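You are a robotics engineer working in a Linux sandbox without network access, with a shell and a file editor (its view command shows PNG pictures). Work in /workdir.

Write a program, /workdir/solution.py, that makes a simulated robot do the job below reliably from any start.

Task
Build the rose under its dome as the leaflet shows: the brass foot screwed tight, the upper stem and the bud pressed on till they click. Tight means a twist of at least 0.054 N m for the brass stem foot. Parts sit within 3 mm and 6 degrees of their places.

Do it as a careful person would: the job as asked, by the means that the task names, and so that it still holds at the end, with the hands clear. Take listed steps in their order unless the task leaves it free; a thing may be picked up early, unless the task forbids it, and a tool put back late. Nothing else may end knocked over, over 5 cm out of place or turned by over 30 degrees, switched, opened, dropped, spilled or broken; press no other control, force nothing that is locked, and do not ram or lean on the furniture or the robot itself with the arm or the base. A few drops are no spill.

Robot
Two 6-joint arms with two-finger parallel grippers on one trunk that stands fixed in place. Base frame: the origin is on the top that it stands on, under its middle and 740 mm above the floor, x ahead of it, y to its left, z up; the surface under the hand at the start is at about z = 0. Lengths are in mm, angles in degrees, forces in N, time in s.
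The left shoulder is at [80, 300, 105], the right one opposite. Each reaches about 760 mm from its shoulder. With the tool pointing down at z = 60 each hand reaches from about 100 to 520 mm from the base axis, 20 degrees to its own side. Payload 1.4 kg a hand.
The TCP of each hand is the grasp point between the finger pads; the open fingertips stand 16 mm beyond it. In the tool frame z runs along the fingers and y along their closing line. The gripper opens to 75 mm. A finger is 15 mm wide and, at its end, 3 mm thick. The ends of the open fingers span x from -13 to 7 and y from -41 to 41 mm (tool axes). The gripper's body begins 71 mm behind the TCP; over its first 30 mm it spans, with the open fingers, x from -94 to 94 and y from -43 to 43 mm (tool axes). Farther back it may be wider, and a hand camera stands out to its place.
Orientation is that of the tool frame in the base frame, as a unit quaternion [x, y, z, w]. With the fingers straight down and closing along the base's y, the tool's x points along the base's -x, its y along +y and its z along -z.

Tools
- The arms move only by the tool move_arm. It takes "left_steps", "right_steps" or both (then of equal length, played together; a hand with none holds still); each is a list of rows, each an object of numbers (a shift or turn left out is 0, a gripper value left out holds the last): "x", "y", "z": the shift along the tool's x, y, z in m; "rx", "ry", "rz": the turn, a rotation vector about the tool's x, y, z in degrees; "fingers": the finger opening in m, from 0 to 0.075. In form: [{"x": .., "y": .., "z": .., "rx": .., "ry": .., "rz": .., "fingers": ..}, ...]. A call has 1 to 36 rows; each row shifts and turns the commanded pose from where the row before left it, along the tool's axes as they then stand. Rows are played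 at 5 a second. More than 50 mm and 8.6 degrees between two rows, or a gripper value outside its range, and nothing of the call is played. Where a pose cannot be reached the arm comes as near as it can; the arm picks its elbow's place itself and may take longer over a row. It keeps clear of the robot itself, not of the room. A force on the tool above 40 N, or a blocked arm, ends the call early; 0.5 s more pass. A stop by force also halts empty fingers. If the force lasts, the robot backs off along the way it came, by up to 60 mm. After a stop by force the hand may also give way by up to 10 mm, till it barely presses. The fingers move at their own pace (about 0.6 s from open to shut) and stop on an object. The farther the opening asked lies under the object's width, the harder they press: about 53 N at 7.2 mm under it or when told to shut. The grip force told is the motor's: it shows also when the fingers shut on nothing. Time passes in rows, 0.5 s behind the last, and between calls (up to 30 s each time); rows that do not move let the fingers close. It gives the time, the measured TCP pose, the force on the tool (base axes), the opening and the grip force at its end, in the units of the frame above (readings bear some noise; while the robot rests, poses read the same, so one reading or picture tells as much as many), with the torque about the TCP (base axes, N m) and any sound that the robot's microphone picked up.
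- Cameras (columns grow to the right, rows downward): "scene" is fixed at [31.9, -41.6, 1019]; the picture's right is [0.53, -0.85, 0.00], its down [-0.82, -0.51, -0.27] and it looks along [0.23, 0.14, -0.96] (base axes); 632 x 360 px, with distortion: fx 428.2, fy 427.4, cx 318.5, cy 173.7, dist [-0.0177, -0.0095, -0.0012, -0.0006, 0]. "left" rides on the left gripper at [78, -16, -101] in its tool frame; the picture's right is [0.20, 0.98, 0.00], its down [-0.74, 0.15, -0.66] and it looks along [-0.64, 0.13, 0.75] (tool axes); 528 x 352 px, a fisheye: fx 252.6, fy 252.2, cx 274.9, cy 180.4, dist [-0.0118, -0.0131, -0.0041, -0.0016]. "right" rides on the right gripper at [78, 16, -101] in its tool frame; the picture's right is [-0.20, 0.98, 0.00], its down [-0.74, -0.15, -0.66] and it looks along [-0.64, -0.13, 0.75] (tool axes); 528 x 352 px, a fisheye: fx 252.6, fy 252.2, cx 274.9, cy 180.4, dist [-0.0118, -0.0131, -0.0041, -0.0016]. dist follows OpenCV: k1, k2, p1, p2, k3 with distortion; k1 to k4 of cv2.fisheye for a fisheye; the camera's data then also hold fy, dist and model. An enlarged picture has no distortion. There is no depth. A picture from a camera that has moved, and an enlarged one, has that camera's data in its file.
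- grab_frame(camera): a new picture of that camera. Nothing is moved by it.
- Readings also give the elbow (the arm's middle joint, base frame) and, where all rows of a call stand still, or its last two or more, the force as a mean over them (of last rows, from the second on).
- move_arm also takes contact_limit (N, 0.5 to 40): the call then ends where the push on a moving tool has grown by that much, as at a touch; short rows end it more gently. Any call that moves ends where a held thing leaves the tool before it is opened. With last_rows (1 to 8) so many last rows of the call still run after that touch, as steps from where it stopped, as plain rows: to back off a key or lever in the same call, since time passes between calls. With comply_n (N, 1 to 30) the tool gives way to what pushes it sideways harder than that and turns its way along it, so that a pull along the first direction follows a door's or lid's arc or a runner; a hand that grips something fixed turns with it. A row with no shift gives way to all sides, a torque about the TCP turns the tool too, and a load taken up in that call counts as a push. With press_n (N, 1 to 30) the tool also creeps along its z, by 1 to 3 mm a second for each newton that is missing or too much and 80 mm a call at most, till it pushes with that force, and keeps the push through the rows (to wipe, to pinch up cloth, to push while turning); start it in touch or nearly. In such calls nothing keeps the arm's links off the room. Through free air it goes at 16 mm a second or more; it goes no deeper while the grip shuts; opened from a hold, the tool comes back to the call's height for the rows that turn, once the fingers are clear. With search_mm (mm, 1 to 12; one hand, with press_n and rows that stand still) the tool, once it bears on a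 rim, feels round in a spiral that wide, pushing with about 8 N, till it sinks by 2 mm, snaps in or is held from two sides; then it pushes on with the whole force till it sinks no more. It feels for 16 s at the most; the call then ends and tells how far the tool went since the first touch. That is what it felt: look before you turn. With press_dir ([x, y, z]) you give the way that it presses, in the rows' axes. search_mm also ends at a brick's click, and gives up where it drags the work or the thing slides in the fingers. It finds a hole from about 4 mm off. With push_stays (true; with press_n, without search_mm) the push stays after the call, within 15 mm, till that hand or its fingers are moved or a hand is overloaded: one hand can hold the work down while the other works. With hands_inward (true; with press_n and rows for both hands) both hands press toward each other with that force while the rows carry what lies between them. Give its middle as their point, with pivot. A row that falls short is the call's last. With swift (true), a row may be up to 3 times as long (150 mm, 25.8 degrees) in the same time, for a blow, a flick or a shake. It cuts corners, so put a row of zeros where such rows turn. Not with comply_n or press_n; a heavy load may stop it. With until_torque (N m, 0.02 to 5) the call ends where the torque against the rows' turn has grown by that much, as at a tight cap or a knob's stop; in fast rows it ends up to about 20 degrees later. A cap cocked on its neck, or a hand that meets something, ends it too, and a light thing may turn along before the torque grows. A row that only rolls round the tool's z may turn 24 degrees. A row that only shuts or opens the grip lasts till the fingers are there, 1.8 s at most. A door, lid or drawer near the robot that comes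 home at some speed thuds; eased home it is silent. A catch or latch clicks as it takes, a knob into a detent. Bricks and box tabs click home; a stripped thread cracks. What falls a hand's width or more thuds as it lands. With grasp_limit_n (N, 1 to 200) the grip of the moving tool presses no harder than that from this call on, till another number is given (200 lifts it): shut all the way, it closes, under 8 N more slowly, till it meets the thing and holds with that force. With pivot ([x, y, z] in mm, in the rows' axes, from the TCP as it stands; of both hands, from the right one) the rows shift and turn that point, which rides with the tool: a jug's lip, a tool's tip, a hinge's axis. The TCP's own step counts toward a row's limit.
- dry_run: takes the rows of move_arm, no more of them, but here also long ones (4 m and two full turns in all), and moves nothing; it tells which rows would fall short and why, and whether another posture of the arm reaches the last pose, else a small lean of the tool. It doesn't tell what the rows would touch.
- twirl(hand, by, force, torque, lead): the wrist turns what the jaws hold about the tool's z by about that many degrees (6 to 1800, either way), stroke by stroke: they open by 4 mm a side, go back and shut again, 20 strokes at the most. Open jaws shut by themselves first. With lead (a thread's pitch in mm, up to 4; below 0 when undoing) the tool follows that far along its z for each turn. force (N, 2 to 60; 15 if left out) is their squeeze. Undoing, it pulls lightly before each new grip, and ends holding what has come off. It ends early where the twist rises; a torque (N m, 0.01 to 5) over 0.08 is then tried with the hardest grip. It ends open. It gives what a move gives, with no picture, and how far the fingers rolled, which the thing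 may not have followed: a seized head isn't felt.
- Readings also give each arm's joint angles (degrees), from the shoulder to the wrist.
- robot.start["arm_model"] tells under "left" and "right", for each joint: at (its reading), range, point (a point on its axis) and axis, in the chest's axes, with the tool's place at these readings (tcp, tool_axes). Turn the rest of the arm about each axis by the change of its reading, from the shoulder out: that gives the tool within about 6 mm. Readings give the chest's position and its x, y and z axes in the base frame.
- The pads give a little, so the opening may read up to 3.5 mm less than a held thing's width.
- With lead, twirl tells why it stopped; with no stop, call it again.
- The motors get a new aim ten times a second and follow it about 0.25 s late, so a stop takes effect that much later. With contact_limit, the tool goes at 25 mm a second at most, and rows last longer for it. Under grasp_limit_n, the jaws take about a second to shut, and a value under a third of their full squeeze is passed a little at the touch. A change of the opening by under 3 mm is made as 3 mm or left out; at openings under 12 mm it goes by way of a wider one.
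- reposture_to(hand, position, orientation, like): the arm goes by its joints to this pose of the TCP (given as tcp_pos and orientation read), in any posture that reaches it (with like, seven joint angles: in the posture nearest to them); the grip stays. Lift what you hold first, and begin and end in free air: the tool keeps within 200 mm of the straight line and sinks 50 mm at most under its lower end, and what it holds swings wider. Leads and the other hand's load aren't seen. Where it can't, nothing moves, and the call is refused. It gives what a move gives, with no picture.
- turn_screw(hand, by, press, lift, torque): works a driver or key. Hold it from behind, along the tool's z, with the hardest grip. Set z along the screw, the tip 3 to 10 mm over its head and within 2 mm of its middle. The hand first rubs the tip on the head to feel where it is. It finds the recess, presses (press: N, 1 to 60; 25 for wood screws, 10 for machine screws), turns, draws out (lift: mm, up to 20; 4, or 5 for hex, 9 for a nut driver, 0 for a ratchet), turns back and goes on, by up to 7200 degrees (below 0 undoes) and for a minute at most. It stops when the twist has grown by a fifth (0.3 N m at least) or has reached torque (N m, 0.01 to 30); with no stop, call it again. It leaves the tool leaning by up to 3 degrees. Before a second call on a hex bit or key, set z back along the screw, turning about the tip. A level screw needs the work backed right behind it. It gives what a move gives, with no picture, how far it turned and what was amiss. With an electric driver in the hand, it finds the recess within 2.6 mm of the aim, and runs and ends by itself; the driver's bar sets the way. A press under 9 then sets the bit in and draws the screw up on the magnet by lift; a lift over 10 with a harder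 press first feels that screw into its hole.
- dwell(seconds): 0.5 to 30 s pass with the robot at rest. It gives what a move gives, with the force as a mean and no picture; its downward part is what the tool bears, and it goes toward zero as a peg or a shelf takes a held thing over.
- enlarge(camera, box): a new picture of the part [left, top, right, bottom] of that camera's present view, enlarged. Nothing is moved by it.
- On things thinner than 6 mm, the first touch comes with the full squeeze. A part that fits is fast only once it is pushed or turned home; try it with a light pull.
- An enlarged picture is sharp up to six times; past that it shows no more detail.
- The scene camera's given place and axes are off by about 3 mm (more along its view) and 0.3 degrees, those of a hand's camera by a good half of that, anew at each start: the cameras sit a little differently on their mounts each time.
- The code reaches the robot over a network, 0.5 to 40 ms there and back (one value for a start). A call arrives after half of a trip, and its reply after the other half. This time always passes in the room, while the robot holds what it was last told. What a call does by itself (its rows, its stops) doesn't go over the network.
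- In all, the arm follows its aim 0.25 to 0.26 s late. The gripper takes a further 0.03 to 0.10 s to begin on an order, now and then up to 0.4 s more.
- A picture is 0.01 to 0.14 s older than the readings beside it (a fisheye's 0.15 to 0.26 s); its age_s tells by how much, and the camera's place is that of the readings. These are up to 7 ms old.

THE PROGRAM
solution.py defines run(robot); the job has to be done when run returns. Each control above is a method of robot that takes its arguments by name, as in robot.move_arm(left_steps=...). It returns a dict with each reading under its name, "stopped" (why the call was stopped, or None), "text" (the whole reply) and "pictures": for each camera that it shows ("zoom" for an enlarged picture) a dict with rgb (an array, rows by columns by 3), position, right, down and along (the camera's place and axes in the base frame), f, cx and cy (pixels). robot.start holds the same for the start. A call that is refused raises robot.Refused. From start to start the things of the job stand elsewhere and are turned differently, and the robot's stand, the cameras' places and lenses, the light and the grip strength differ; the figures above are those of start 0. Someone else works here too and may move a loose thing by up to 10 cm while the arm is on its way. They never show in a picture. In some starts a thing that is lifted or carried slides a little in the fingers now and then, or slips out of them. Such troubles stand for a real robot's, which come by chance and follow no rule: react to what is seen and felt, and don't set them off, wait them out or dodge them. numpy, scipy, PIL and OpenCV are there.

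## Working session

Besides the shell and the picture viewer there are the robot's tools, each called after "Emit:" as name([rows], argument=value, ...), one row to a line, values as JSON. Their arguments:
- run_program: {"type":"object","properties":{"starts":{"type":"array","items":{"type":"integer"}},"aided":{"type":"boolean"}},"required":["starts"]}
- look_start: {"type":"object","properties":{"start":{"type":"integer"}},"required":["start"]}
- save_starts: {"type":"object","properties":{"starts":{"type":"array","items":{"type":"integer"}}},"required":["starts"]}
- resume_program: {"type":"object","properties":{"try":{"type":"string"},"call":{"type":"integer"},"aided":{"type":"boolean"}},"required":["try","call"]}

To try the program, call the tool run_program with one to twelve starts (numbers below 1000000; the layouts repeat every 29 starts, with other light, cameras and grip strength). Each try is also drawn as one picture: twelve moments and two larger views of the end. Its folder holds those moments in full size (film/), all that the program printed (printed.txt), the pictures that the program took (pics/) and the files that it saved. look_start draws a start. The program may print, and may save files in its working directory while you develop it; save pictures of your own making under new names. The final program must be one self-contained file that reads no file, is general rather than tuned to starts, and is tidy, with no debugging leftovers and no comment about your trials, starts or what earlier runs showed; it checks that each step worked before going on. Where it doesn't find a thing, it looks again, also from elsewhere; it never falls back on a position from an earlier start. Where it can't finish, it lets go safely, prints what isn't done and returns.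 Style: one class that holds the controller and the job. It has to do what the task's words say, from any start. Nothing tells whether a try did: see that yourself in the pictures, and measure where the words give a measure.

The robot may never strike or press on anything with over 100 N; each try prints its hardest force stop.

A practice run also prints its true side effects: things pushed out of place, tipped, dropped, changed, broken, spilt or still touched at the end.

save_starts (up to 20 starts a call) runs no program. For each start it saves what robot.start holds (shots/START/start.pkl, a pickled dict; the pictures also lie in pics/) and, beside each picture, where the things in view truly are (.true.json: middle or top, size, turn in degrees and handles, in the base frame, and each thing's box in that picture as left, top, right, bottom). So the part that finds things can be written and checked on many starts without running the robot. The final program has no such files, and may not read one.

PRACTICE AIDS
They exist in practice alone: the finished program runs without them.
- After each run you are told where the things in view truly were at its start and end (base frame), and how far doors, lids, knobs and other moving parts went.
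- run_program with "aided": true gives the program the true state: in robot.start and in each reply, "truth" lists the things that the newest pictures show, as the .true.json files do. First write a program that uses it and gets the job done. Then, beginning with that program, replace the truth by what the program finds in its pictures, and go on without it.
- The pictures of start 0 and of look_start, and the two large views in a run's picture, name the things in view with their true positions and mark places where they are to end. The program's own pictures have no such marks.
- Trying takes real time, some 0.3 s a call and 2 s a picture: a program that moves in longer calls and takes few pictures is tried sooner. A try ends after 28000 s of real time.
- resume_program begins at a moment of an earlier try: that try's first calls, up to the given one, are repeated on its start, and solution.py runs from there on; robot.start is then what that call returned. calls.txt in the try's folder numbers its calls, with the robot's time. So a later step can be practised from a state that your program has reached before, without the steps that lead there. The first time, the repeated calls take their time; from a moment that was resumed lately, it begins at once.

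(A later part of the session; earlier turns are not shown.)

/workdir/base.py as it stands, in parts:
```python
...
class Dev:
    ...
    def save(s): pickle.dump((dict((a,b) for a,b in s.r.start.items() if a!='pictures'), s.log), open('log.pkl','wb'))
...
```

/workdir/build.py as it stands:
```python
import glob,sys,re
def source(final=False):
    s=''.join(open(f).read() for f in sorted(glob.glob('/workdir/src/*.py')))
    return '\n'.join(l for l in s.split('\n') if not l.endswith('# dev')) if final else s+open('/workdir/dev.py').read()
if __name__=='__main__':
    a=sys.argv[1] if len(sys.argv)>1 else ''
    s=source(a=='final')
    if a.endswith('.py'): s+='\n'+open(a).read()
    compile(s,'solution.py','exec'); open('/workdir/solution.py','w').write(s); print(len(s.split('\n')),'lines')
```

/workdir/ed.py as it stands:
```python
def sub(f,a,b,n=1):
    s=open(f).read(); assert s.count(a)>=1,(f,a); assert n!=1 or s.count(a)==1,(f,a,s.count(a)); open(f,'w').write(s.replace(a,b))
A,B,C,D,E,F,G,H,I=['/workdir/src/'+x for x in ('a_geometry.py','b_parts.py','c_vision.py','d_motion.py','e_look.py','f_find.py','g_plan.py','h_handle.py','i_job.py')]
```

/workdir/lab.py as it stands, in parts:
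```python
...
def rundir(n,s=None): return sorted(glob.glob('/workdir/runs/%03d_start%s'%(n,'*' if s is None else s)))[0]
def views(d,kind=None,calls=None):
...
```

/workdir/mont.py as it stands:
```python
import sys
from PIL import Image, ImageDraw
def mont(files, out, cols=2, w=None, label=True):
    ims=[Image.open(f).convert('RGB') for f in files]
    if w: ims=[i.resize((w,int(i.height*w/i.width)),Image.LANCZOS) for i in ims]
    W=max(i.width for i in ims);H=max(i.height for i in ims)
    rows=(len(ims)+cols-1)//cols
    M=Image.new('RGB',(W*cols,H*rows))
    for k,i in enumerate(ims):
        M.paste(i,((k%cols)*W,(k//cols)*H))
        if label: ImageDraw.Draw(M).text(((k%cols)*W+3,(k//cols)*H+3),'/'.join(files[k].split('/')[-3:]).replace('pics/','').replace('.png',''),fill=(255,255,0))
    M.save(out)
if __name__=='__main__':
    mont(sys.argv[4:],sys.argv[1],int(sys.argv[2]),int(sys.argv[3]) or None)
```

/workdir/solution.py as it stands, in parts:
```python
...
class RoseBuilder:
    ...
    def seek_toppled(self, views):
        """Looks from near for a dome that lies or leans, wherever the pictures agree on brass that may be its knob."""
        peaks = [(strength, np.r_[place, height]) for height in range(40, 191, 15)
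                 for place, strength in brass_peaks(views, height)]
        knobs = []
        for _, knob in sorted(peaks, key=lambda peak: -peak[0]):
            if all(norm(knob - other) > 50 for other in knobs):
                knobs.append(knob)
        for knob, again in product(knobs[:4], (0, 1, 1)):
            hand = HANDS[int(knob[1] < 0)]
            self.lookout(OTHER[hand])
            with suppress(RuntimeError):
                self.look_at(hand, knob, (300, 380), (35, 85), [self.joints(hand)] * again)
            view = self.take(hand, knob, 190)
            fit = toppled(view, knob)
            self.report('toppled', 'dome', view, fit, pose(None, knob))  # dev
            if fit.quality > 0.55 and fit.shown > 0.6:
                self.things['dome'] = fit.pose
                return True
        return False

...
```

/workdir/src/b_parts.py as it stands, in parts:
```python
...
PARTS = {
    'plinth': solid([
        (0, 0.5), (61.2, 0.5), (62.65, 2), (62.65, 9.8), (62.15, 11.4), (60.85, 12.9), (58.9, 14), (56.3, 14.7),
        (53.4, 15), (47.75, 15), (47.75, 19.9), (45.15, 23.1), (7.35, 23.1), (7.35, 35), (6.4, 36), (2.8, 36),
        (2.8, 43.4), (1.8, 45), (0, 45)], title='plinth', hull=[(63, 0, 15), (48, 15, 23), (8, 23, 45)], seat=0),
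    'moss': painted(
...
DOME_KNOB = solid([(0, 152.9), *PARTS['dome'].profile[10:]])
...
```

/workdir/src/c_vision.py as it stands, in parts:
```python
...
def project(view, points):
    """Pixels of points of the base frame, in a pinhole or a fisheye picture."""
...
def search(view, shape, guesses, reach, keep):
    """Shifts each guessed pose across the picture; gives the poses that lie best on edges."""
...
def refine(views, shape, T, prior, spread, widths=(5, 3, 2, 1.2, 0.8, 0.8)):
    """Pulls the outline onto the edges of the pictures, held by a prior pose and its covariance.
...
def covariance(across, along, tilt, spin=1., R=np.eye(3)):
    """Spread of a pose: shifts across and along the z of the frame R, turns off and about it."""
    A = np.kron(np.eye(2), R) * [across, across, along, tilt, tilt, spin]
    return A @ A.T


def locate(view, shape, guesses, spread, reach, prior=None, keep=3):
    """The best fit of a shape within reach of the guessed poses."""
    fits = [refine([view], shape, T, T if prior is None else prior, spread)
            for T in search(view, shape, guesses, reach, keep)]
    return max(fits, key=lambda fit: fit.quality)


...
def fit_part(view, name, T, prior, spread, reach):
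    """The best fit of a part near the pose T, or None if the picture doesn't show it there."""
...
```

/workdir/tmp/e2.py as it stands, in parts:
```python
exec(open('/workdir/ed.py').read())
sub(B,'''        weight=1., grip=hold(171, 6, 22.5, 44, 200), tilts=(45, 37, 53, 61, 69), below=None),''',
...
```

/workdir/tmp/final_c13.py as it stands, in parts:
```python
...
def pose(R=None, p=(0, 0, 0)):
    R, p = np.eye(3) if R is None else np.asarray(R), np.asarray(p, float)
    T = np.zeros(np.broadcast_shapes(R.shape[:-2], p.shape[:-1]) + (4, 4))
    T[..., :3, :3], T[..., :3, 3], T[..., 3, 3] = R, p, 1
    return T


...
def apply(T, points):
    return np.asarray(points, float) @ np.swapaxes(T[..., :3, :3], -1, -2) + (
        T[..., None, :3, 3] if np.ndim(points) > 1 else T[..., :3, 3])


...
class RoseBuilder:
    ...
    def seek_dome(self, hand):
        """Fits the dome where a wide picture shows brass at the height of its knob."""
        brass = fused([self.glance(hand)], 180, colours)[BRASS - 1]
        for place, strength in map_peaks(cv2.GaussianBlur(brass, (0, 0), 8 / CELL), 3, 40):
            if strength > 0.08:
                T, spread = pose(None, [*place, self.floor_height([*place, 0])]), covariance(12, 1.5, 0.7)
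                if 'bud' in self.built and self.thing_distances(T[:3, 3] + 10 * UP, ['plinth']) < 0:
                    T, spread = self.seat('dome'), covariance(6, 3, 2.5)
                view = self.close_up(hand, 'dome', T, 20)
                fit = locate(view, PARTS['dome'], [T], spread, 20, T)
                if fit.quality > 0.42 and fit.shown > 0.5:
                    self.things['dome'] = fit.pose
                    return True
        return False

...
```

View /workdir/tmp/m1.png

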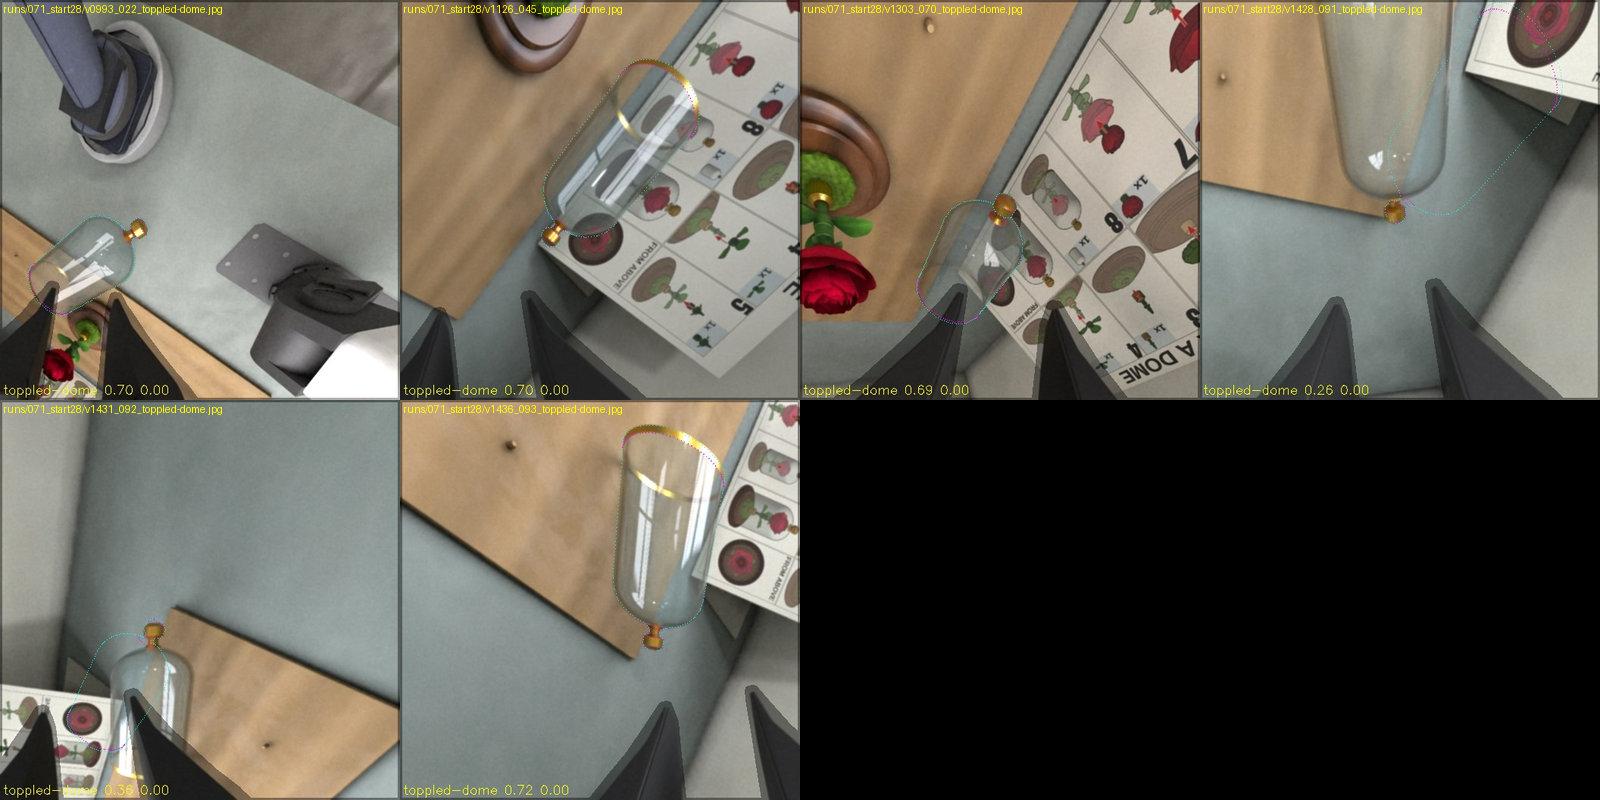

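```bash
cd /workdir; cp -r src tmp/src_c14
grep -h -E " dome 0\.[0-9]+ dome " runs/069_start28/dev.log runs/070_start28/dev.log runs/071_start28/dev.log | awk '$8>0.33' | cut -c1-130
cat > tmp/d4.py <<'EOF'
exec(open('/workdir/lab.py').read())
for n in (69,71,70):
    d=rundir(n); calls=[int(l.split()[0]) for l in open(d+'/dev.log') if re.search(r' dome 0\.\d+ dome ',l) and float(l.split()[7])>0.3]
    if n==70: calls=[int(l.split()[0]) for l in open(d+'/dev.log') if 'seated dome' in l][:14]
    for v in views(d,'zoom',calls):
        T=v.things['plinth']@pose(None,[0,0,15]); sp=covariance(6,3,2.5)
        if abs(project(v,apply(T,[0,0,90]))-264).max()>100: continue
        f=locate(v,PARTS['dome'],[T],sp,20,T); k=refine([v],DOME_KNOB,f.pose,f.pose,covariance(1.5,1.5,.1),(3,2,1.2,.8))
        g=fit_part(v,'dome',f.pose,f.pose,sp,3)
        print(n,v.call,'q %.2f knob %.2f/%.2f'%(f.quality,k.quality,k.shown),'brass',g and '%.2f'%g.quality)
EOF
python tmp/d4.py
```

```text
865  1772 dome 0.10 dome left q 0.40 like 0.00 shown 0.90 [303.45 113.34  25.45] tilt 1.27 shift [-5.19 12.5   1.45] turn 1.27
865  1772 dome 0.09 dome left q 0.40 like 0.00 shown 0.89 [302.37 112.49  22.42] tilt 0.70 shift [-6.28 11.64 -1.58] turn 0.70
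959  1991 dome 0.50 dome right q 0.68 like 0.00 shown 1.00 [355.84 -11.2   11.31] tilt 0.44 shift [1.84 4.8  2.31] turn 0.44
912  1878 dome 0.82 dome left q 0.57 like 0.00 shown 0.55 [ 406.65 -141.15    7.48] tilt 0.73 shift [-3.35  4.85 -1.52] turn 0.73
964  1989 dome 0.10 dome left q 0.42 like 0.00 shown 0.96 [303.34 113.09  26.68] tilt 2.50 shift [-5.3  12.24  2.68] turn 2.50
1100  2291 dome 0.10 dome left q 0.38 like 0.00 shown 0.95 [303.88 113.41  24.17] tilt 1.26 shift [-4.76 12.56  0.17] turn 1.26
1108  2316 dome 0.25 dome left q 0.37 like 0.00 shown 0.97 [315.39  96.36  23.86] tilt 2.58 shift [ 6.74 -4.48 -0.14] turn 2.58
1219  2560 dome 0.55 dome left q 0.66 like 0.00 shown 1.00 [432.17 -73.71  10.99] tilt 0.45 shift [0.17 0.29 1.99] turn 0.45
1277  2674 dome 0.10 dome left q 0.41 like 0.00 shown 0.96 [303.45 113.37  22.59] tilt 1.59 shift [-5.19 12.53 -1.41] turn 1.59
1403  2959 dome 0.12 dome left q 0.41 like 0.00 shown 0.96 [301.4  113.99  25.74] tilt 2.02 shift [-7.24 13.14  1.74] turn 2.02
69 865 q 0.40 knob 0.48/0.85 brass 0.46
71 964 q 0.42 knob 0.55/1.00 brass 0.50
71 1100 q 0.38 knob 0.55/1.00 brass 0.48
71 1108 q 0.37 knob 0.22/1.00 brass 0.52
71 1277 q 0.41 knob 0.55/1.00 brass 0.49
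71 1403 q 0.41 knob 0.55/1.00 brass 0.48
70 1027 q 0.65 knob 0.63/1.00 brass 0.64
70 1044 q 0.68 knob 0.78/1.00 brass 0.66
70 1060 q 0.71 knob 0.00/0.00 brass 0.67
70 1076 q 0.61 knob 0.69/1.00 brass 0.65
70 1092 q 0.72 knob 0.00/0.00 brass 0.66
70 1108 q 0.67 knob 0.67/1.00 brass 0.63
70 1122 q 0.70 knob 0.79/0.95 brass 0.68
70 1138 q 0.64 knob 0.65/1.00 brass 0.64
70 1156 q 0.71 knob 0.00/0.00 brass 0.65
70 1174 q 0.67 knob 0.76/1.00 brass 0.66
70 1190 q 0.70 knob 0.77/0.93 brass 0.68
70 1206 q 0.68 knob 0.69/1.00 brass 0.64
70 1222 q 0.68 knob 0.73/0.79 brass 0.66
70 1238 q 0.65 knob 0.72/0.67 brass 0.64
```

```bash
cd /workdir; cat > tmp/d5.py <<'EOF'
exec(open('/workdir/lab.py').read())
true,false=[],[]
for d in sorted(glob.glob('/workdir/runs/06[01]_start*'))+sorted(glob.glob('/workdir/runs/05[379]_start*')):
    L=open(d+'/dev.log').read().split('\n'); calls=[int(l.split()[0]) for l in L if 'seated dome' in l]
    empty=[int(l.split()[0]) for l in L if re.search(' base 0',l)]; cp=[int(l.split()[0]) for l in L if 'checkpoint dome' in l]
    empty=[c for c in empty if cp and c<cp[0]][-1:]
    for v in views(d,'zoom',calls):
        T=v.things['plinth']@pose(None,[0,0,15]); f=locate(v,PARTS['dome'],[T],covariance(6,3,2.5),20,T); true.append(f.quality)
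print(np.sort(true))
acc=[float(l.split()[7]) for d in glob.glob('/workdir/runs/0[56]*/dev.log') if '069' not in d and '070' not in d for l in open(d) if re.search(r' dome 0\.\d+ dome ',l)]
print(np.histogram(acc,np.arange(0,.9,.04)))
EOF
time python tmp/d5.py; python mont.py tmp/m1.png 3 480 runs/071_start28/v0964*dome.jpg runs/071_start28/v1108*dome.jpg runs/071_start28/v1403*dome.jpg
```

```text
[0.54 0.55 0.55 0.55 0.55 0.56 0.56 0.57 0.57 0.57 0.58 0.58 0.58 0.58 0.58 0.58 0.58 0.58 0.59 0.59 0.59 0.59 0.6  0.6  0.6  0.6  0.6  0.6  0.61 0.62 0.62 0.62 0.62 0.62 0.62 0.63 0.63 0.63 0.63 0.63 0.63 0.64 0.64
 0.64 0.65 0.65 0.65 0.65 0.65 0.65 0.65 0.65 0.66 0.66 0.66 0.66 0.66 0.67 0.67 0.67 0.67 0.68 0.68 0.68 0.68 0.68 0.69 0.69 0.69 0.7  0.7  0.7  0.7  0.71 0.71 0.72 0.72 0.72 0.73 0.73 0.74 0.76 0.76 0.76]
(array([ 0,  0,  0,  0,  0,  5,  1,  0,  0,  0,  0,  0,  0,  2,  7,  9, 18, 17,  9,  1,  0,  0]), array([0.  , 0.04, 0.08, 0.12, 0.16, 0.2 , 0.24, 0.28, 0.32, 0.36, 0.4 , 0.44, 0.48, 0.52, 0.56, 0.6 , 0.64, 0.68, 0.72, 0.76, 0.8 , 0.84, 0.88]))
real	0m31.176s
user	0m21.218s
sys	0m1.510s
```

View /workdir/tmp/m1.png

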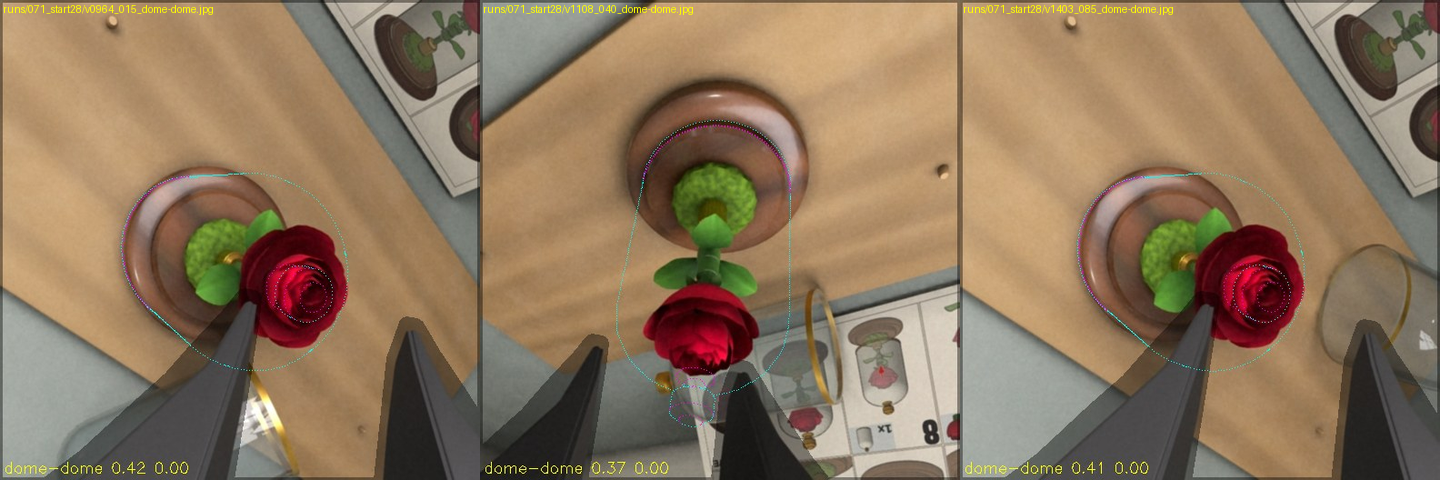

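```bash
cd /workdir; cat > tmp/e3.py <<'EOF'
exec(open('/workdir/ed.py').read())
sub(F,"if fit.quality > 0.42 and fit.shown > 0.5:","if fit.quality > 0.48 and fit.shown > 0.5:")
sub(F,"if fit.quality > 0.55 and fit.shown > 0.6:","if fit.quality > 0.58 and fit.shown > 0.6:")
EOF
python tmp/e3.py; python build.py final; cp solution.py tmp/final_c14.py; rm -rf tmp/src_c14; cp -r src tmp/src_c14
diff tmp/final_c13.py solution.py; awk 'length>120' solution.py | wc -l; python -m pyflakes solution.py 2>/dev/null; grep -n -E "# dev|open\(|pickle|self\.note|self\.report|self\.show" solution.py
```

```text
2265 lines
320a321
> # righting: how it is held to be stood up again.
361c362,363
<         weight=1., grip=hold(171, 6, 22.5, 44, 200), tilts=(45, 37, 53, 61, 69), below=None),
---
>         weight=1., grip=hold(171, 6, 22.5, 44, 200), tilts=(45, 37, 53, 61, 69), below=None,
>         righting=hold(171, 6, 22.5, 44, 200)),
779a782,792
> def toppled(view, knob):
>     """The fit of the dome in any attitude in which it can rest with its knob near that point."""
>     yaw, tilt = grid(np.arange(0, 360, 5), np.arange(0, 121, 5))
>     R = turn(2, yaw) @ turn(1, tilt)
>     guesses = pose(R, knob - PARTS['dome'].grip.height * R[..., 2])
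>     lowest = apply(guesses, hull_points('dome'))[..., 2].min(1)
>     fits = [refine([view], DOME_BRASS, T, T, covariance(6, 6, 4), (9, 6, 3, 2, 1.2, 0.8))
>             for T in search(view, DOME_BRASS, guesses[(lowest > -12) & (lowest < 30)], 12, 6)]
>     return max(fits, key=lambda fit: fit.quality)
> 
> 
822a836,840
> def brass_peaks(views, height):
>     """Where on the level plane at that height the pictures show the most brass, and how much."""
>     return map_peaks(cv2.GaussianBlur(fused(views, height, colours)[BRASS - 1], (0, 0), 8 / CELL), 3, 40)
> 
> 
1533,1534c1551
<         brass = fused([self.glance(hand)], 180, colours)[BRASS - 1]
<         for place, strength in map_peaks(cv2.GaussianBlur(brass, (0, 0), 8 / CELL), 3, 40):
---
>         for place, strength in brass_peaks([self.glance(hand)], 180):
1541c1558
<                 if fit.quality > 0.42 and fit.shown > 0.5:
---
>                 if fit.quality > 0.48 and fit.shown > 0.5:
1545a1563,1582
>     def seek_toppled(self, views):
>         """Looks from near for a dome that lies or leans, wherever the pictures agree on brass that may be its knob."""
>         peaks = [(strength, np.r_[place, height]) for height in range(40, 191, 15)
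>                  for place, strength in brass_peaks(views, height)]
>         knobs = []
>         for _, knob in sorted(peaks, key=lambda peak: -peak[0]):
>             if all(norm(knob - other) > 50 for other in knobs):
>                 knobs.append(knob)
>         for knob, again in product(knobs[:4], (0, 1, 1)):
>             hand = HANDS[int(knob[1] < 0)]
>             self.lookout(OTHER[hand])
>             with suppress(RuntimeError):
>                 self.look_at(hand, knob, (300, 380), (35, 85), [self.joints(hand)] * again)
>             view = self.take(hand, knob, 190)
>             fit = toppled(view, knob)
>             if fit.quality > 0.58 and fit.shown > 0.6:
>                 self.things['dome'] = fit.pose
>                 return True
>         return False
> 
1643c1680
<         ceiling = self.ceiling
---
>         ceiling, earlier = self.ceiling, len(self.glances)
1650a1688,1689
>             if name == 'dome' and self.seek_toppled(self.glances[earlier:]):
>                 return
1658a1698,1699
>             if name == 'dome' and self.seek_toppled(self.glances[earlier:]):
>                 return
1720a1762,1763
>         elif name == 'dome':
>             ways = [(shape.righting, (53, 61, 69, 77, 85, 30, 0, -30, -45, -55), False)]
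1853c1896,1897
<         rest = grounded(name, T[:3, :3]) if tilt_of(T) > 45 and not self.held[OTHER[hand]] else np.eye(4)
---
>         lying = name in LOOSE and tilt_of(T) > 45 and not self.held[OTHER[hand]]
>         rest = grounded(name, T[:3, :3]) if lying else np.eye(4)
0
```

Emit:
run_program(starts=[232,233,234,235,236,237,238,240,241,242,243,244])

```text
start 232: the program ran to its end; ended at 1985 s after 935 calls; force stops 0; side effects: none; picture: runs/072_start232/film.png
truly, at the start (base frame, mm): round plinth middle [214.0, 5.0, 32.0], turned -9.0 degrees; moss ring middle [219.0, 240.0, 15.0], turned -91.0 degrees; leaf trio middle [254.0, 365.0, 16.0], turned 70.0 degrees; petal cup middle [332.0, 130.0, 23.0], turned -9.0 degrees; clear dome middle [360.0, -33.0, 100.0], turned -91.0 degrees; brass stem foot middle [359.0, 42.0, 16.0], turned -19.0 degrees; upper stem middle [305.0, -162.0, 18.0], turned 19.0 degrees; inner bud middle [426.0, 236.0, 29.0], turned 8.0 degrees; rose dome leaflet middle [571.0, 118.0, 133.0], turned -90.0 degrees; rose dome board middle [291.0, 103.0, 9.0], turned -91.0 degrees; kraft stock box middle [638.0, 454.0, 23.0], turned -88.0 degrees; kraft stock box middle [638.0, 546.0, 23.0], turned -94.0 degrees; kraft stock box middle [638.0, 638.0, 23.0], turned -87.0 degrees
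truly, at the end (base frame, mm): round plinth middle [214.0, 6.0, 32.0], turned -9.0 degrees; moss ring middle [214.0, 6.0, 38.0], turned -170.0 degrees; leaf trio middle [208.0, 0.0, 88.0], turned -134.0 degrees; petal cup middle [214.0, 6.0, 133.0], turned -39.0 degrees; clear dome middle [215.0, 6.0, 115.0], turned -102.0 degrees; brass stem foot middle [214.0, 6.0, 73.0], turned -151.0 degrees; upper stem middle [214.0, 6.0, 114.0], turned 104.0 degrees; inner bud middle [214.0, 6.0, 147.0], turned -42.0 degrees; rose dome board middle [291.0, 103.0, 9.0], turned -91.0 degrees; rose dome leaflet middle [571.0, 118.0, 133.0], turned -90.0 degrees

start 233: the program ran to its end; ended at 2182 s after 1021 calls; force stops 0; side effects: none; picture: runs/072_start233/film.png
truly, at the start (base frame, mm): round plinth middle [310.0, -64.0, 32.0], turned -93.0 degrees; moss ring middle [302.0, 46.0, 15.0], turned 77.0 degrees; leaf trio middle [275.0, 237.0, 16.0], turned 135.0 degrees; petal cup middle [403.0, 82.0, 23.0], turned 143.0 degrees; clear dome middle [405.0, -204.0, 100.0], turned -93.0 degrees; brass stem foot middle [268.0, -148.0, 16.0], turned 163.0 degrees; upper stem middle [171.0, -264.0, 8.0], turned -102.0 degrees; inner bud middle [377.0, 316.0, 20.0], turned -95.0 degrees; rose dome board middle [340.0, -66.0, 9.0], turned -93.0 degrees; kraft stock box middle [688.0, 304.0, 23.0], turned -88.0 degrees; kraft stock box middle [688.0, 396.0, 23.0], turned -94.0 degrees; rose dome leaflet middle [610.0, 3.0, 133.0], turned -89.0 degrees; kraft stock box middle [688.0, 488.0, 23.0], turned -87.0 degrees
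truly, at the end (base frame, mm): round plinth middle [312.0, -64.0, 32.0], turned -95.0 degrees; moss ring middle [313.0, -63.0, 38.0], turned 86.0 degrees; leaf trio middle [320.0, -64.0, 88.0], turned -1.0 degrees; petal cup middle [312.0, -64.0, 133.0], turned 116.0 degrees; clear dome middle [312.0, -64.0, 115.0], turned -66.0 degrees; brass stem foot middle [312.0, -64.0, 73.0], turned -49.0 degrees; upper stem middle [312.0, -64.0, 114.0], turned -103.0 degrees; inner bud middle [312.0, -64.0, 147.0], turned -156.0 degrees; rose dome board middle [340.0, -66.0, 9.0], turned -93.0 degrees

start 234: the program ran to its end; ended at 1753 s after 852 calls; force stops 0; side effects: none; picture: runs/072_start234/film.png
truly, at the start (base frame, mm): round plinth middle [290.0, 72.0, 32.0], turned 90.0 degrees; moss ring middle [317.0, 198.0, 15.0], turned 24.0 degrees; leaf trio middle [342.0, 292.0, 16.0], turned -113.0 degrees; petal cup middle [411.0, 194.0, 23.0], turned -121.0 degrees; clear dome middle [413.0, -80.0, 100.0], turned -89.0 degrees; upper stem middle [165.0, -26.0, 8.0], turned -170.0 degrees; inner bud middle [291.0, 427.0, 20.0], turned 55.0 degrees; rose dome board middle [340.0, 55.0, 9.0], turned -89.0 degrees; rose dome leaflet middle [628.0, 102.0, 133.0], turned -90.0 degrees; kraft stock box middle [688.0, 404.0, 23.0], turned -88.0 degrees; kraft stock box middle [688.0, 496.0, 23.0], turned -94.0 degrees; kraft stock box middle [688.0, 588.0, 23.0], turned -87.0 degrees
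truly, at the end (base frame, mm): round plinth middle [290.0, 71.0, 32.0], turned 77.0 degrees; moss ring middle [290.0, 72.0, 38.0], turned 2.0 degrees; leaf trio middle [288.0, 64.0, 88.0], turned -106.0 degrees; petal cup middle [290.0, 71.0, 133.0], turned -164.0 degrees; clear dome middle [291.0, 72.0, 115.0], turned -86.0 degrees; brass stem foot middle [290.0, 71.0, 73.0], turned -152.0 degrees; upper stem middle [290.0, 71.0, 114.0], turned -27.0 degrees; inner bud middle [290.0, 71.0, 147.0], turned -25.0 degrees; rose dome board middle [340.0, 55.0, 9.0], turned -89.0 degrees

start 235: the program ran to its end; ended at 1897 s after 892 calls; force stops 0; side effects: none; picture: runs/072_start235/film.png
truly, at the start (base frame, mm): round plinth middle [274.0, 12.0, 32.0], turned -87.0 degrees; moss ring middle [221.0, 144.0, 15.0], turned -87.0 degrees; leaf trio middle [252.0, 292.0, 16.0], turned 117.0 degrees; petal cup middle [305.0, 141.0, 23.0], turned 29.0 degrees; clear dome middle [365.0, -128.0, 100.0], turned -17.0 degrees; brass stem foot middle [376.0, -17.0, 16.0], turned -25.0 degrees; upper stem middle [239.0, -234.0, 18.0], turned -18.0 degrees; inner bud middle [407.0, 165.0, 29.0], turned -147.0 degrees; kraft stock box middle [638.0, 354.0, 23.0], turned -88.0 degrees; kraft stock box middle [638.0, 446.0, 23.0], turned -94.0 degrees; rose dome board middle [304.0, 14.0, 9.0], turned -87.0 degrees; rose dome leaflet middle [570.0, 0.0, 133.0], turned -90.0 degrees; kraft stock box middle [638.0, 538.0, 23.0], turned -87.0 degrees
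truly, at the end (base frame, mm): round plinth middle [274.0, 12.0, 32.0], turned -90.0 degrees; moss ring middle [275.0, 12.0, 38.0], turned -40.0 degrees; leaf trio middle [282.0, 14.0, 88.0], turned 16.0 degrees; petal cup middle [275.0, 11.0, 133.0], turned 9.0 degrees; clear dome middle [275.0, 11.0, 115.0], turned 3.0 degrees; brass stem foot middle [274.0, 12.0, 73.0], turned -48.0 degrees; upper stem middle [274.0, 12.0, 114.0], turned -76.0 degrees; inner bud middle [274.0, 12.0, 147.0], turned -178.0 degrees

start 236: the program ran to its end; ended at 1962 s after 931 calls; force stops 0; side effects: none; picture: runs/072_start236/film.png
truly, at the start (base frame, mm): round plinth middle [310.0, -50.0, 32.0], turned -90.0 degrees; moss ring middle [265.0, 85.0, 15.0], turned -90.0 degrees; leaf trio middle [304.0, 196.0, 16.0], turned -71.0 degrees; petal cup middle [397.0, 73.0, 23.0], turned -45.0 degrees; clear dome middle [412.0, -185.0, 100.0], turned -90.0 degrees; brass stem foot middle [291.0, -136.0, 16.0], turned 97.0 degrees; inner bud middle [474.0, 150.0, 29.0], turned 80.0 degrees; rose dome leaflet middle [597.0, -123.0, 133.0], turned -92.0 degrees; rose dome board middle [340.0, -50.0, 9.0], turned -90.0 degrees; kraft stock box middle [688.0, 304.0, 23.0], turned -88.0 degrees; kraft stock box middle [688.0, 396.0, 23.0], turned -94.0 degrees
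truly, at the end (base frame, mm): round plinth middle [310.0, -50.0, 32.0], turned -90.0 degrees; moss ring middle [310.0, -50.0, 38.0], turned 114.0 degrees; leaf trio middle [306.0, -56.0, 88.0], turned -124.0 degrees; petal cup middle [310.0, -50.0, 133.0], turned -34.0 degrees; clear dome middle [311.0, -51.0, 115.0], turned -72.0 degrees; brass stem foot middle [310.0, -50.0, 73.0], turned -134.0 degrees; upper stem middle [310.0, -50.0, 114.0], turned -155.0 degrees; inner bud middle [310.0, -50.0, 147.0], turned 78.0 degrees; rose dome leaflet middle [597.0, -123.0, 133.0], turned -92.0 degrees; rose dome board middle [340.0, -50.0, 9.0], turned -90.0 degrees

start 237: the program ran to its end; ended at 2097 s after 994 calls; force stops 0; side effects: none; picture: runs/072_start237/film.png
truly, at the start (base frame, mm): round plinth middle [295.0, -66.0, 32.0], turned -87.0 degrees; moss ring middle [263.0, 60.0, 15.0], turned -51.0 degrees; leaf trio middle [256.0, 160.0, 16.0], turned -67.0 degrees; petal cup middle [388.0, 85.0, 23.0], turned -134.0 degrees; clear dome middle [402.0, -194.0, 100.0], turned -88.0 degrees; brass stem foot middle [397.0, -87.0, 16.0], turned 63.0 degrees; upper stem middle [177.0, 9.0, 10.0], turned 135.0 degrees; inner bud middle [350.0, 223.0, 29.0], turned -33.0 degrees; rose dome board middle [324.0, -65.0, 9.0], turned -87.0 degrees; kraft stock box middle [688.0, 304.0, 23.0], turned -88.0 degrees; kraft stock box middle [688.0, 396.0, 23.0], turned -94.0 degrees; rose dome leaflet middle [606.0, -45.0, 133.0], turned -92.0 degrees; kraft stock box middle [688.0, 488.0, 23.0], turned -87.0 degrees
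truly, at the end (base frame, mm): round plinth middle [296.0, -67.0, 32.0], turned -93.0 degrees; moss ring middle [296.0, -67.0, 38.0], turned -16.0 degrees; leaf trio middle [290.0, -72.0, 88.0], turned -135.0 degrees; petal cup middle [296.0, -67.0, 133.0], turned -129.0 degrees; clear dome middle [296.0, -66.0, 115.0], turned -70.0 degrees; brass stem foot middle [296.0, -67.0, 73.0], turned -171.0 degrees; upper stem middle [296.0, -67.0, 114.0], turned -23.0 degrees; inner bud middle [296.0, -67.0, 147.0], turned -81.0 degrees; rose dome board middle [325.0, -65.0, 9.0], turned -87.0 degrees

start 238: the program ran to its end; ended at 2091 s after 993 calls; force stops 0; side effects: none; picture: runs/072_start238/film.png
truly, at the start (base frame, mm): round plinth middle [262.0, -93.0, 32.0], turned -180.0 degrees; moss ring middle [279.0, 51.0, 15.0], turned 114.0 degrees; leaf trio middle [239.0, 285.0, 7.0], turned 168.0 degrees; petal cup middle [404.0, 99.0, 23.0], turned 105.0 degrees; clear dome middle [402.0, -142.0, 100.0], turned 168.0 degrees; brass stem foot middle [294.0, -180.0, 16.0], turned 27.0 degrees; upper stem middle [206.0, -233.0, 18.0], turned 104.0 degrees; inner bud middle [196.0, 65.0, 29.0], turned -87.0 degrees; rose dome board middle [326.0, -47.0, 9.0], turned -92.0 degrees; kraft stock box middle [688.0, 304.0, 23.0], turned -88.0 degrees; rose dome leaflet middle [602.0, -44.0, 133.0], turned -88.0 degrees; kraft stock box middle [688.0, 396.0, 23.0], turned -94.0 degrees
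truly, at the end (base frame, mm): round plinth middle [262.0, -94.0, 32.0], turned 179.0 degrees; moss ring middle [262.0, -94.0, 38.0], turned 43.0 degrees; leaf trio middle [270.0, -93.0, 88.0], turned 2.0 degrees; petal cup middle [262.0, -94.0, 133.0], turned 86.0 degrees; clear dome middle [263.0, -94.0, 115.0], turned -155.0 degrees; brass stem foot middle [262.0, -94.0, 73.0], turned 12.0 degrees; upper stem middle [262.0, -94.0, 114.0], turned -123.0 degrees; inner bud middle [262.0, -94.0, 147.0], turned -101.0 degrees; rose dome board middle [326.0, -47.0, 9.0], turned -92.0 degrees

start 240: the program ran to its end; ended at 1913 s after 915 calls; force stops 0; side effects: none; picture: runs/072_start240/film.png
truly, at the start (base frame, mm): round plinth middle [262.0, -2.0, 32.0], turned -88.0 degrees; moss ring middle [214.0, 132.0, 15.0], turned -88.0 degrees; leaf trio middle [331.0, 242.0, 17.0], turned -23.0 degrees; petal cup middle [324.0, 135.0, 23.0], turned -88.0 degrees; clear dome middle [357.0, -149.0, 100.0], turned 44.0 degrees; brass stem foot middle [227.0, -140.0, 16.0], turned -177.0 degrees; upper stem middle [150.0, -213.0, 10.0], turned 146.0 degrees; inner bud middle [408.0, 156.0, 29.0], turned -83.0 degrees; kraft stock box middle [638.0, 354.0, 23.0], turned -88.0 degrees; rose dome leaflet middle [568.0, -67.0, 133.0], turned -90.0 degrees; kraft stock box middle [638.0, 446.0, 23.0], turned -94.0 degrees; rose dome board middle [292.0, -1.0, 9.0], turned -88.0 degrees; kraft stock box middle [638.0, 538.0, 23.0], turned -87.0 degrees
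truly, at the end (base frame, mm): round plinth middle [263.0, -1.0, 32.0], turned -92.0 degrees; moss ring middle [264.0, 0.0, 38.0], turned -108.0 degrees; leaf trio middle [256.0, -4.0, 88.0], turned -156.0 degrees; petal cup middle [264.0, -1.0, 133.0], turned -75.0 degrees; clear dome middle [264.0, 0.0, 115.0], turned 76.0 degrees; brass stem foot middle [263.0, -1.0, 73.0], turned -156.0 degrees; upper stem middle [263.0, -1.0, 114.0], turned -43.0 degrees; inner bud middle [263.0, -1.0, 147.0], turned -116.0 degrees; rose dome leaflet middle [568.0, -67.0, 133.0], turned -90.0 degrees

start 241: the program ran to its end; ended at 1806 s after 870 calls; force stops 0; side effects: none; picture: runs/072_start241/film.png
truly, at the start (base frame, mm): round plinth middle [310.0, 50.0, 32.0], turned -90.0 degrees; moss ring middle [269.0, 157.0, 15.0], turned -178.0 degrees; leaf trio middle [240.0, 292.0, 16.0], turned -165.0 degrees; petal cup middle [416.0, 207.0, 23.0], turned 75.0 degrees; clear dome middle [412.0, -85.0, 100.0], turned -90.0 degrees; brass stem foot middle [292.0, -71.0, 16.0], turned 132.0 degrees; upper stem middle [234.0, -138.0, 17.0], turned -164.0 degrees; inner bud middle [334.0, 282.0, 29.0], turned -89.0 degrees; rose dome board middle [340.0, 50.0, 9.0], turned -90.0 degrees; rose dome leaflet middle [607.0, 55.0, 133.0], turned -91.0 degrees; kraft stock box middle [688.0, 404.0, 23.0], turned -88.0 degrees; kraft stock box middle [688.0, 496.0, 23.0], turned -94.0 degrees; kraft stock box middle [688.0, 588.0, 23.0], turned -87.0 degrees
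truly, at the end (base frame, mm): round plinth middle [310.0, 50.0, 32.0], turned -91.0 degrees; moss ring middle [310.0, 51.0, 38.0], turned -100.0 degrees; leaf trio middle [307.0, 42.0, 88.0], turned -112.0 degrees; petal cup middle [310.0, 50.0, 133.0], turned 52.0 degrees; clear dome middle [310.0, 49.0, 115.0], turned -97.0 degrees; brass stem foot middle [310.0, 50.0, 73.0], turned 6.0 degrees; upper stem middle [310.0, 50.0, 114.0], turned -33.0 degrees; inner bud middle [310.0, 50.0, 147.0], turned -131.0 degrees; rose dome board middle [340.0, 50.0, 9.0], turned -90.0 degrees

start 242: the program ran to its end; ended at 2011 s after 943 calls; force stops 0; side effects: none; picture: runs/072_start242/film.png
truly, at the start (base frame, mm): round plinth middle [295.0, 51.0, 32.0], turned -88.0 degrees; moss ring middle [266.0, 206.0, 15.0], turned 152.0 degrees; leaf trio middle [387.0, 440.0, 7.0], turned 70.0 degrees; petal cup middle [384.0, 166.0, 23.0], turned -171.0 degrees; clear dome middle [401.0, -81.0, 100.0], turned -88.0 degrees; brass stem foot middle [308.0, -72.0, 16.0], turned -141.0 degrees; upper stem middle [240.0, -197.0, 18.0], turned 165.0 degrees; inner bud middle [290.0, 387.0, 20.0], turned -93.0 degrees; rose dome board middle [325.0, 52.0, 9.0], turned -88.0 degrees; kraft stock box middle [688.0, 404.0, 23.0], turned -88.0 degrees; rose dome leaflet middle [594.0, 14.0, 133.0], turned -91.0 degrees; kraft stock box middle [688.0, 496.0, 23.0], turned -94.0 degrees; kraft stock box middle [688.0, 588.0, 23.0], turned -87.0 degrees
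truly, at the end (base frame, mm): round plinth middle [297.0, 50.0, 32.0], turned -89.0 degrees; moss ring middle [296.0, 50.0, 38.0], turned -95.0 degrees; leaf trio middle [305.0, 54.0, 88.0], turned 22.0 degrees; petal cup middle [298.0, 51.0, 133.0], turned 170.0 degrees; clear dome middle [298.0, 50.0, 115.0], turned -85.0 degrees; brass stem foot middle [297.0, 50.0, 73.0], turned 51.0 degrees; upper stem middle [297.0, 50.0, 114.0], turned 128.0 degrees; inner bud middle [297.0, 50.0, 147.0], turned -161.0 degrees; rose dome board middle [326.0, 52.0, 9.0], turned -88.0 degrees

start 243: the program ran to its end; ended at 2023 s after 955 calls; force stops 0; side effects: none; picture: runs/072_start243/film.png
truly, at the start (base frame, mm): round plinth middle [394.0, 18.0, 32.0], turned -101.0 degrees; moss ring middle [278.0, 149.0, 15.0], turned -97.0 degrees; leaf trio middle [383.0, 233.0, 16.0], turned -7.0 degrees; petal cup middle [369.0, 154.0, 23.0], turned -5.0 degrees; clear dome middle [391.0, -138.0, 100.0], turned -97.0 degrees; brass stem foot middle [278.0, 16.0, 16.0], turned -127.0 degrees; upper stem middle [192.0, -128.0, 18.0], turned -25.0 degrees; inner bud middle [473.0, 179.0, 29.0], turned 63.0 degrees; kraft stock box middle [688.0, 354.0, 23.0], turned -88.0 degrees; rose dome board middle [336.0, 5.0, 9.0], turned -97.0 degrees; kraft stock box middle [688.0, 446.0, 23.0], turned -94.0 degrees; rose dome leaflet middle [620.0, 0.0, 133.0], turned -90.0 degrees; kraft stock box middle [688.0, 538.0, 23.0], turned -87.0 degrees
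truly, at the end (base frame, mm): round plinth middle [395.0, 20.0, 32.0], turned -105.0 degrees; moss ring middle [396.0, 20.0, 38.0], turned 164.0 degrees; leaf trio middle [403.0, 23.0, 88.0], turned 23.0 degrees; petal cup middle [395.0, 19.0, 133.0], turned -16.0 degrees; clear dome middle [394.0, 20.0, 115.0], turned -86.0 degrees; brass stem foot middle [395.0, 20.0, 73.0], turned -85.0 degrees; upper stem middle [395.0, 20.0, 114.0], turned 143.0 degrees; inner bud middle [395.0, 20.0, 147.0], turned 40.0 degrees

start 244: the program ran to its end; ended at 2220 s after 1042 calls; force stops 0; side effects: none; picture: runs/072_start244/film.png
truly, at the start (base frame, mm): round plinth middle [305.0, -32.0, 32.0], turned -91.0 degrees; moss ring middle [262.0, 103.0, 15.0], turned -91.0 degrees; leaf trio middle [314.0, 212.0, 16.0], turned -148.0 degrees; petal cup middle [372.0, 102.0, 23.0], turned -91.0 degrees; clear dome middle [405.0, -169.0, 100.0], turned -91.0 degrees; brass stem foot middle [417.0, -76.0, 16.0], turned -16.0 degrees; inner bud middle [409.0, 340.0, 20.0], turned 13.0 degrees; rose dome board middle [335.0, -33.0, 9.0], turned -91.0 degrees; kraft stock box middle [688.0, 304.0, 23.0], turned -88.0 degrees; rose dome leaflet middle [613.0, -51.0, 133.0], turned -94.0 degrees; kraft stock box middle [688.0, 396.0, 23.0], turned -94.0 degrees; kraft stock box middle [688.0, 488.0, 23.0], turned -87.0 degrees
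truly, at the end (base frame, mm): round plinth middle [305.0, -32.0, 32.0], turned -92.0 degrees; moss ring middle [305.0, -33.0, 38.0], turned 54.0 degrees; leaf trio middle [299.0, -27.0, 88.0], turned 140.0 degrees; petal cup middle [305.0, -33.0, 133.0], turned -106.0 degrees; clear dome middle [305.0, -31.0, 115.0], turned -62.0 degrees; brass stem foot middle [305.0, -32.0, 73.0], turned -170.0 degrees; upper stem middle [305.0, -32.0, 114.0], turned 156.0 degrees; inner bud middle [305.0, -32.0, 147.0], turned 157.0 degrees
```

```bash
cd /workdir; for d in runs/072_*; do echo "$d printed:[$(cat $d/printed.txt)] repostures at: $(grep reposture_to $d/calls.txt | awk '{printf $1" "}')"; done; ls runs/072_start232/film | head -20; cmp solution.py runs/072_start232/solution.py && echo same
```

```text
runs/072_start232 printed:[] repostures at: 1 4 
runs/072_start233 printed:[] repostures at: 1 4 335 336 
runs/072_start234 printed:[] repostures at: 1 4 
runs/072_start235 printed:[] repostures at: 1 4 
runs/072_start236 printed:[] repostures at: 1 4 340 341 
runs/072_start237 printed:[] repostures at: 1 4 254 255 
runs/072_start238 printed:[] repostures at: 1 4 
runs/072_start240 printed:[] repostures at: 1 4 
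runs/072_start241 printed:[] repostures at: 1 4 
runs/072_start242 printed:[] repostures at: 1 4 
runs/072_start243 printed:[] repostures at: 1 4 
runs/072_start244 printed:[] repostures at: 1 4 
00_0s.png
01_60s.png
02_127s.png
03_180s.png
04_290s.png
05_452s.png
06_696s.png
07_904s.png
08_1126s.png
09_1320s.png
10_1631s.png
11_1985s.png
same
```

```bash
cd /workdir; cat > tmp/d6.py <<'EOF'
import glob,os
from PIL import Image,ImageDraw
def pics(d): return sorted([f for f in glob.glob(d+'/pics/*.png')],key=lambda f:int(os.path.basename(f).split('_')[0]))
ims=[]
for d in sorted(glob.glob('runs/072_*')):
    f=[p for p in pics(d) if 'zoom' in p][-1]; im=Image.open(f).convert('RGB').resize((330,330)); ImageDraw.Draw(im).text((4,4),d[-3:],fill='yellow'); ims.append(im)
M=Image.new('RGB',(330*4,990))
for k,i in enumerate(ims): M.paste(i,(k%4*330,k//4*330))
M.save('tmp/m1.png')
print([os.path.basename(p) for p in pics('runs/072_start237')][:400:40])
EOF
python tmp/d6.py; for s in "233 325 345" "236 330 350" "237 244 264"; do set -- $s; echo "start $1: $(sed -n $2,$3p runs/072_start$1/calls.txt | awk '{printf $1":"$4" "}')"; done
```

```text
['000_scene.png', '121_zoom.png', '218_zoom.png', '335_zoom.png', '478_zoom.png', '625_zoom.png', '748_zoom.png', '883_zoom.png', '1017_zoom.png']
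start 233: 325:move_arm 326:enlarge 327:move_arm 328:enlarge 329:move_arm 330:move_arm 331:move_arm 332:move_arm 333:move_arm 334:move_arm 335:reposture_to 336:reposture_to 337:move_arm 338:dwell 339:enlarge 340:move_arm 341:enlarge 342:move_arm 343:move_arm 344:move_arm 345:enlarge 
start 236: 330:enlarge 331:move_arm 332:enlarge 333:move_arm 334:enlarge 335:move_arm 336:move_arm 337:move_arm 338:move_arm 339:move_arm 340:reposture_to 341:reposture_to 342:move_arm 343:dwell 344:enlarge 345:move_arm 346:enlarge 347:move_arm 348:enlarge 349:move_arm 350:move_arm 
start 237: 244:enlarge 245:move_arm 246:move_arm 247:move_arm 248:move_arm 249:move_arm 250:move_arm 251:move_arm 252:move_arm 253:move_arm 254:reposture_to 255:reposture_to 256:move_arm 257:dwell 258:enlarge 259:move_arm 260:enlarge 261:move_arm 262:enlarge 263:move_arm 264:move_arm 
```

View /workdir/tmp/m1.png

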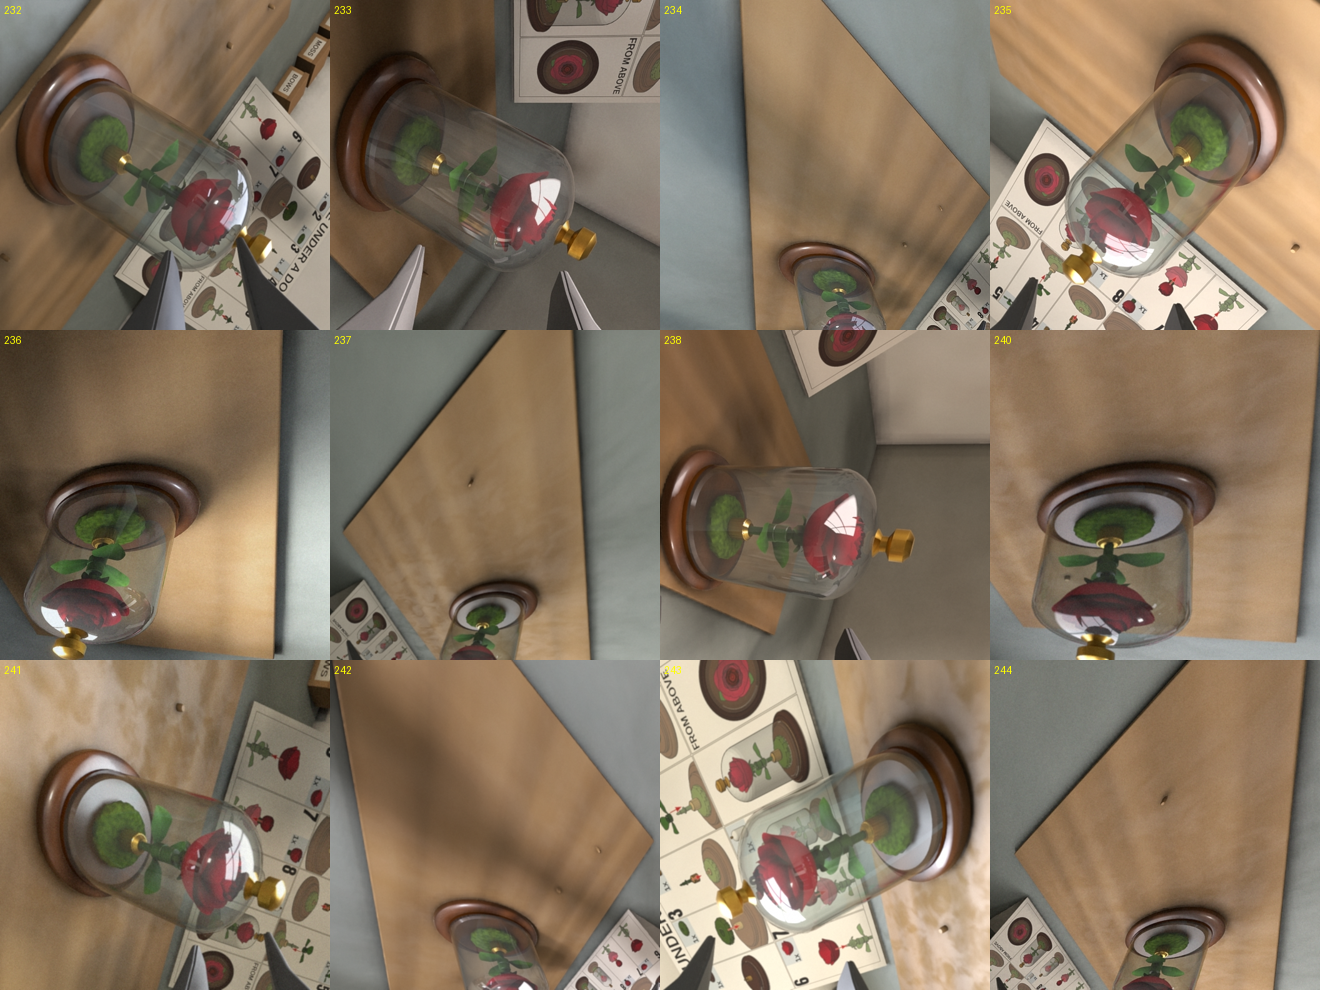

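```bash
cd /workdir; cat > tmp/d7.py <<'EOF'
import glob,os
from PIL import Image,ImageDraw
rows=[]
for s,c in ((233,335),(236,340),(237,254)):
    d='runs/072_start%d'%s; P=sorted([f for f in glob.glob(d+'/pics/*.png') if not os.path.basename(f).startswith('000')],key=lambda f:int(os.path.basename(f).split('_')[0]))
    calls=[int(l.split()[0]) for l in open(d+'/calls.txt') if l.split()[-1] in('enlarge','grab_frame')]
    print(s,len(P),len(calls)); k=next(i for i,x in enumerate(calls) if x>c)
    rows.append([(P[i],'%d call %d'%(s,calls[i])) for i in range(k-2,k+4)])
M=Image.new('RGB',(280*6,840))
for r,row in enumerate(rows):
    for k,(f,t) in enumerate(row):
        im=Image.open(f).convert('RGB').resize((280,280)); ImageDraw.Draw(im).text((4,4),t,fill='yellow'); M.paste(im,(k*280,r*280))
M.save('tmp/m1.png')
EOF
python tmp/d7.py
```

```text
233 328 328
236 321 321
237 333 333
```

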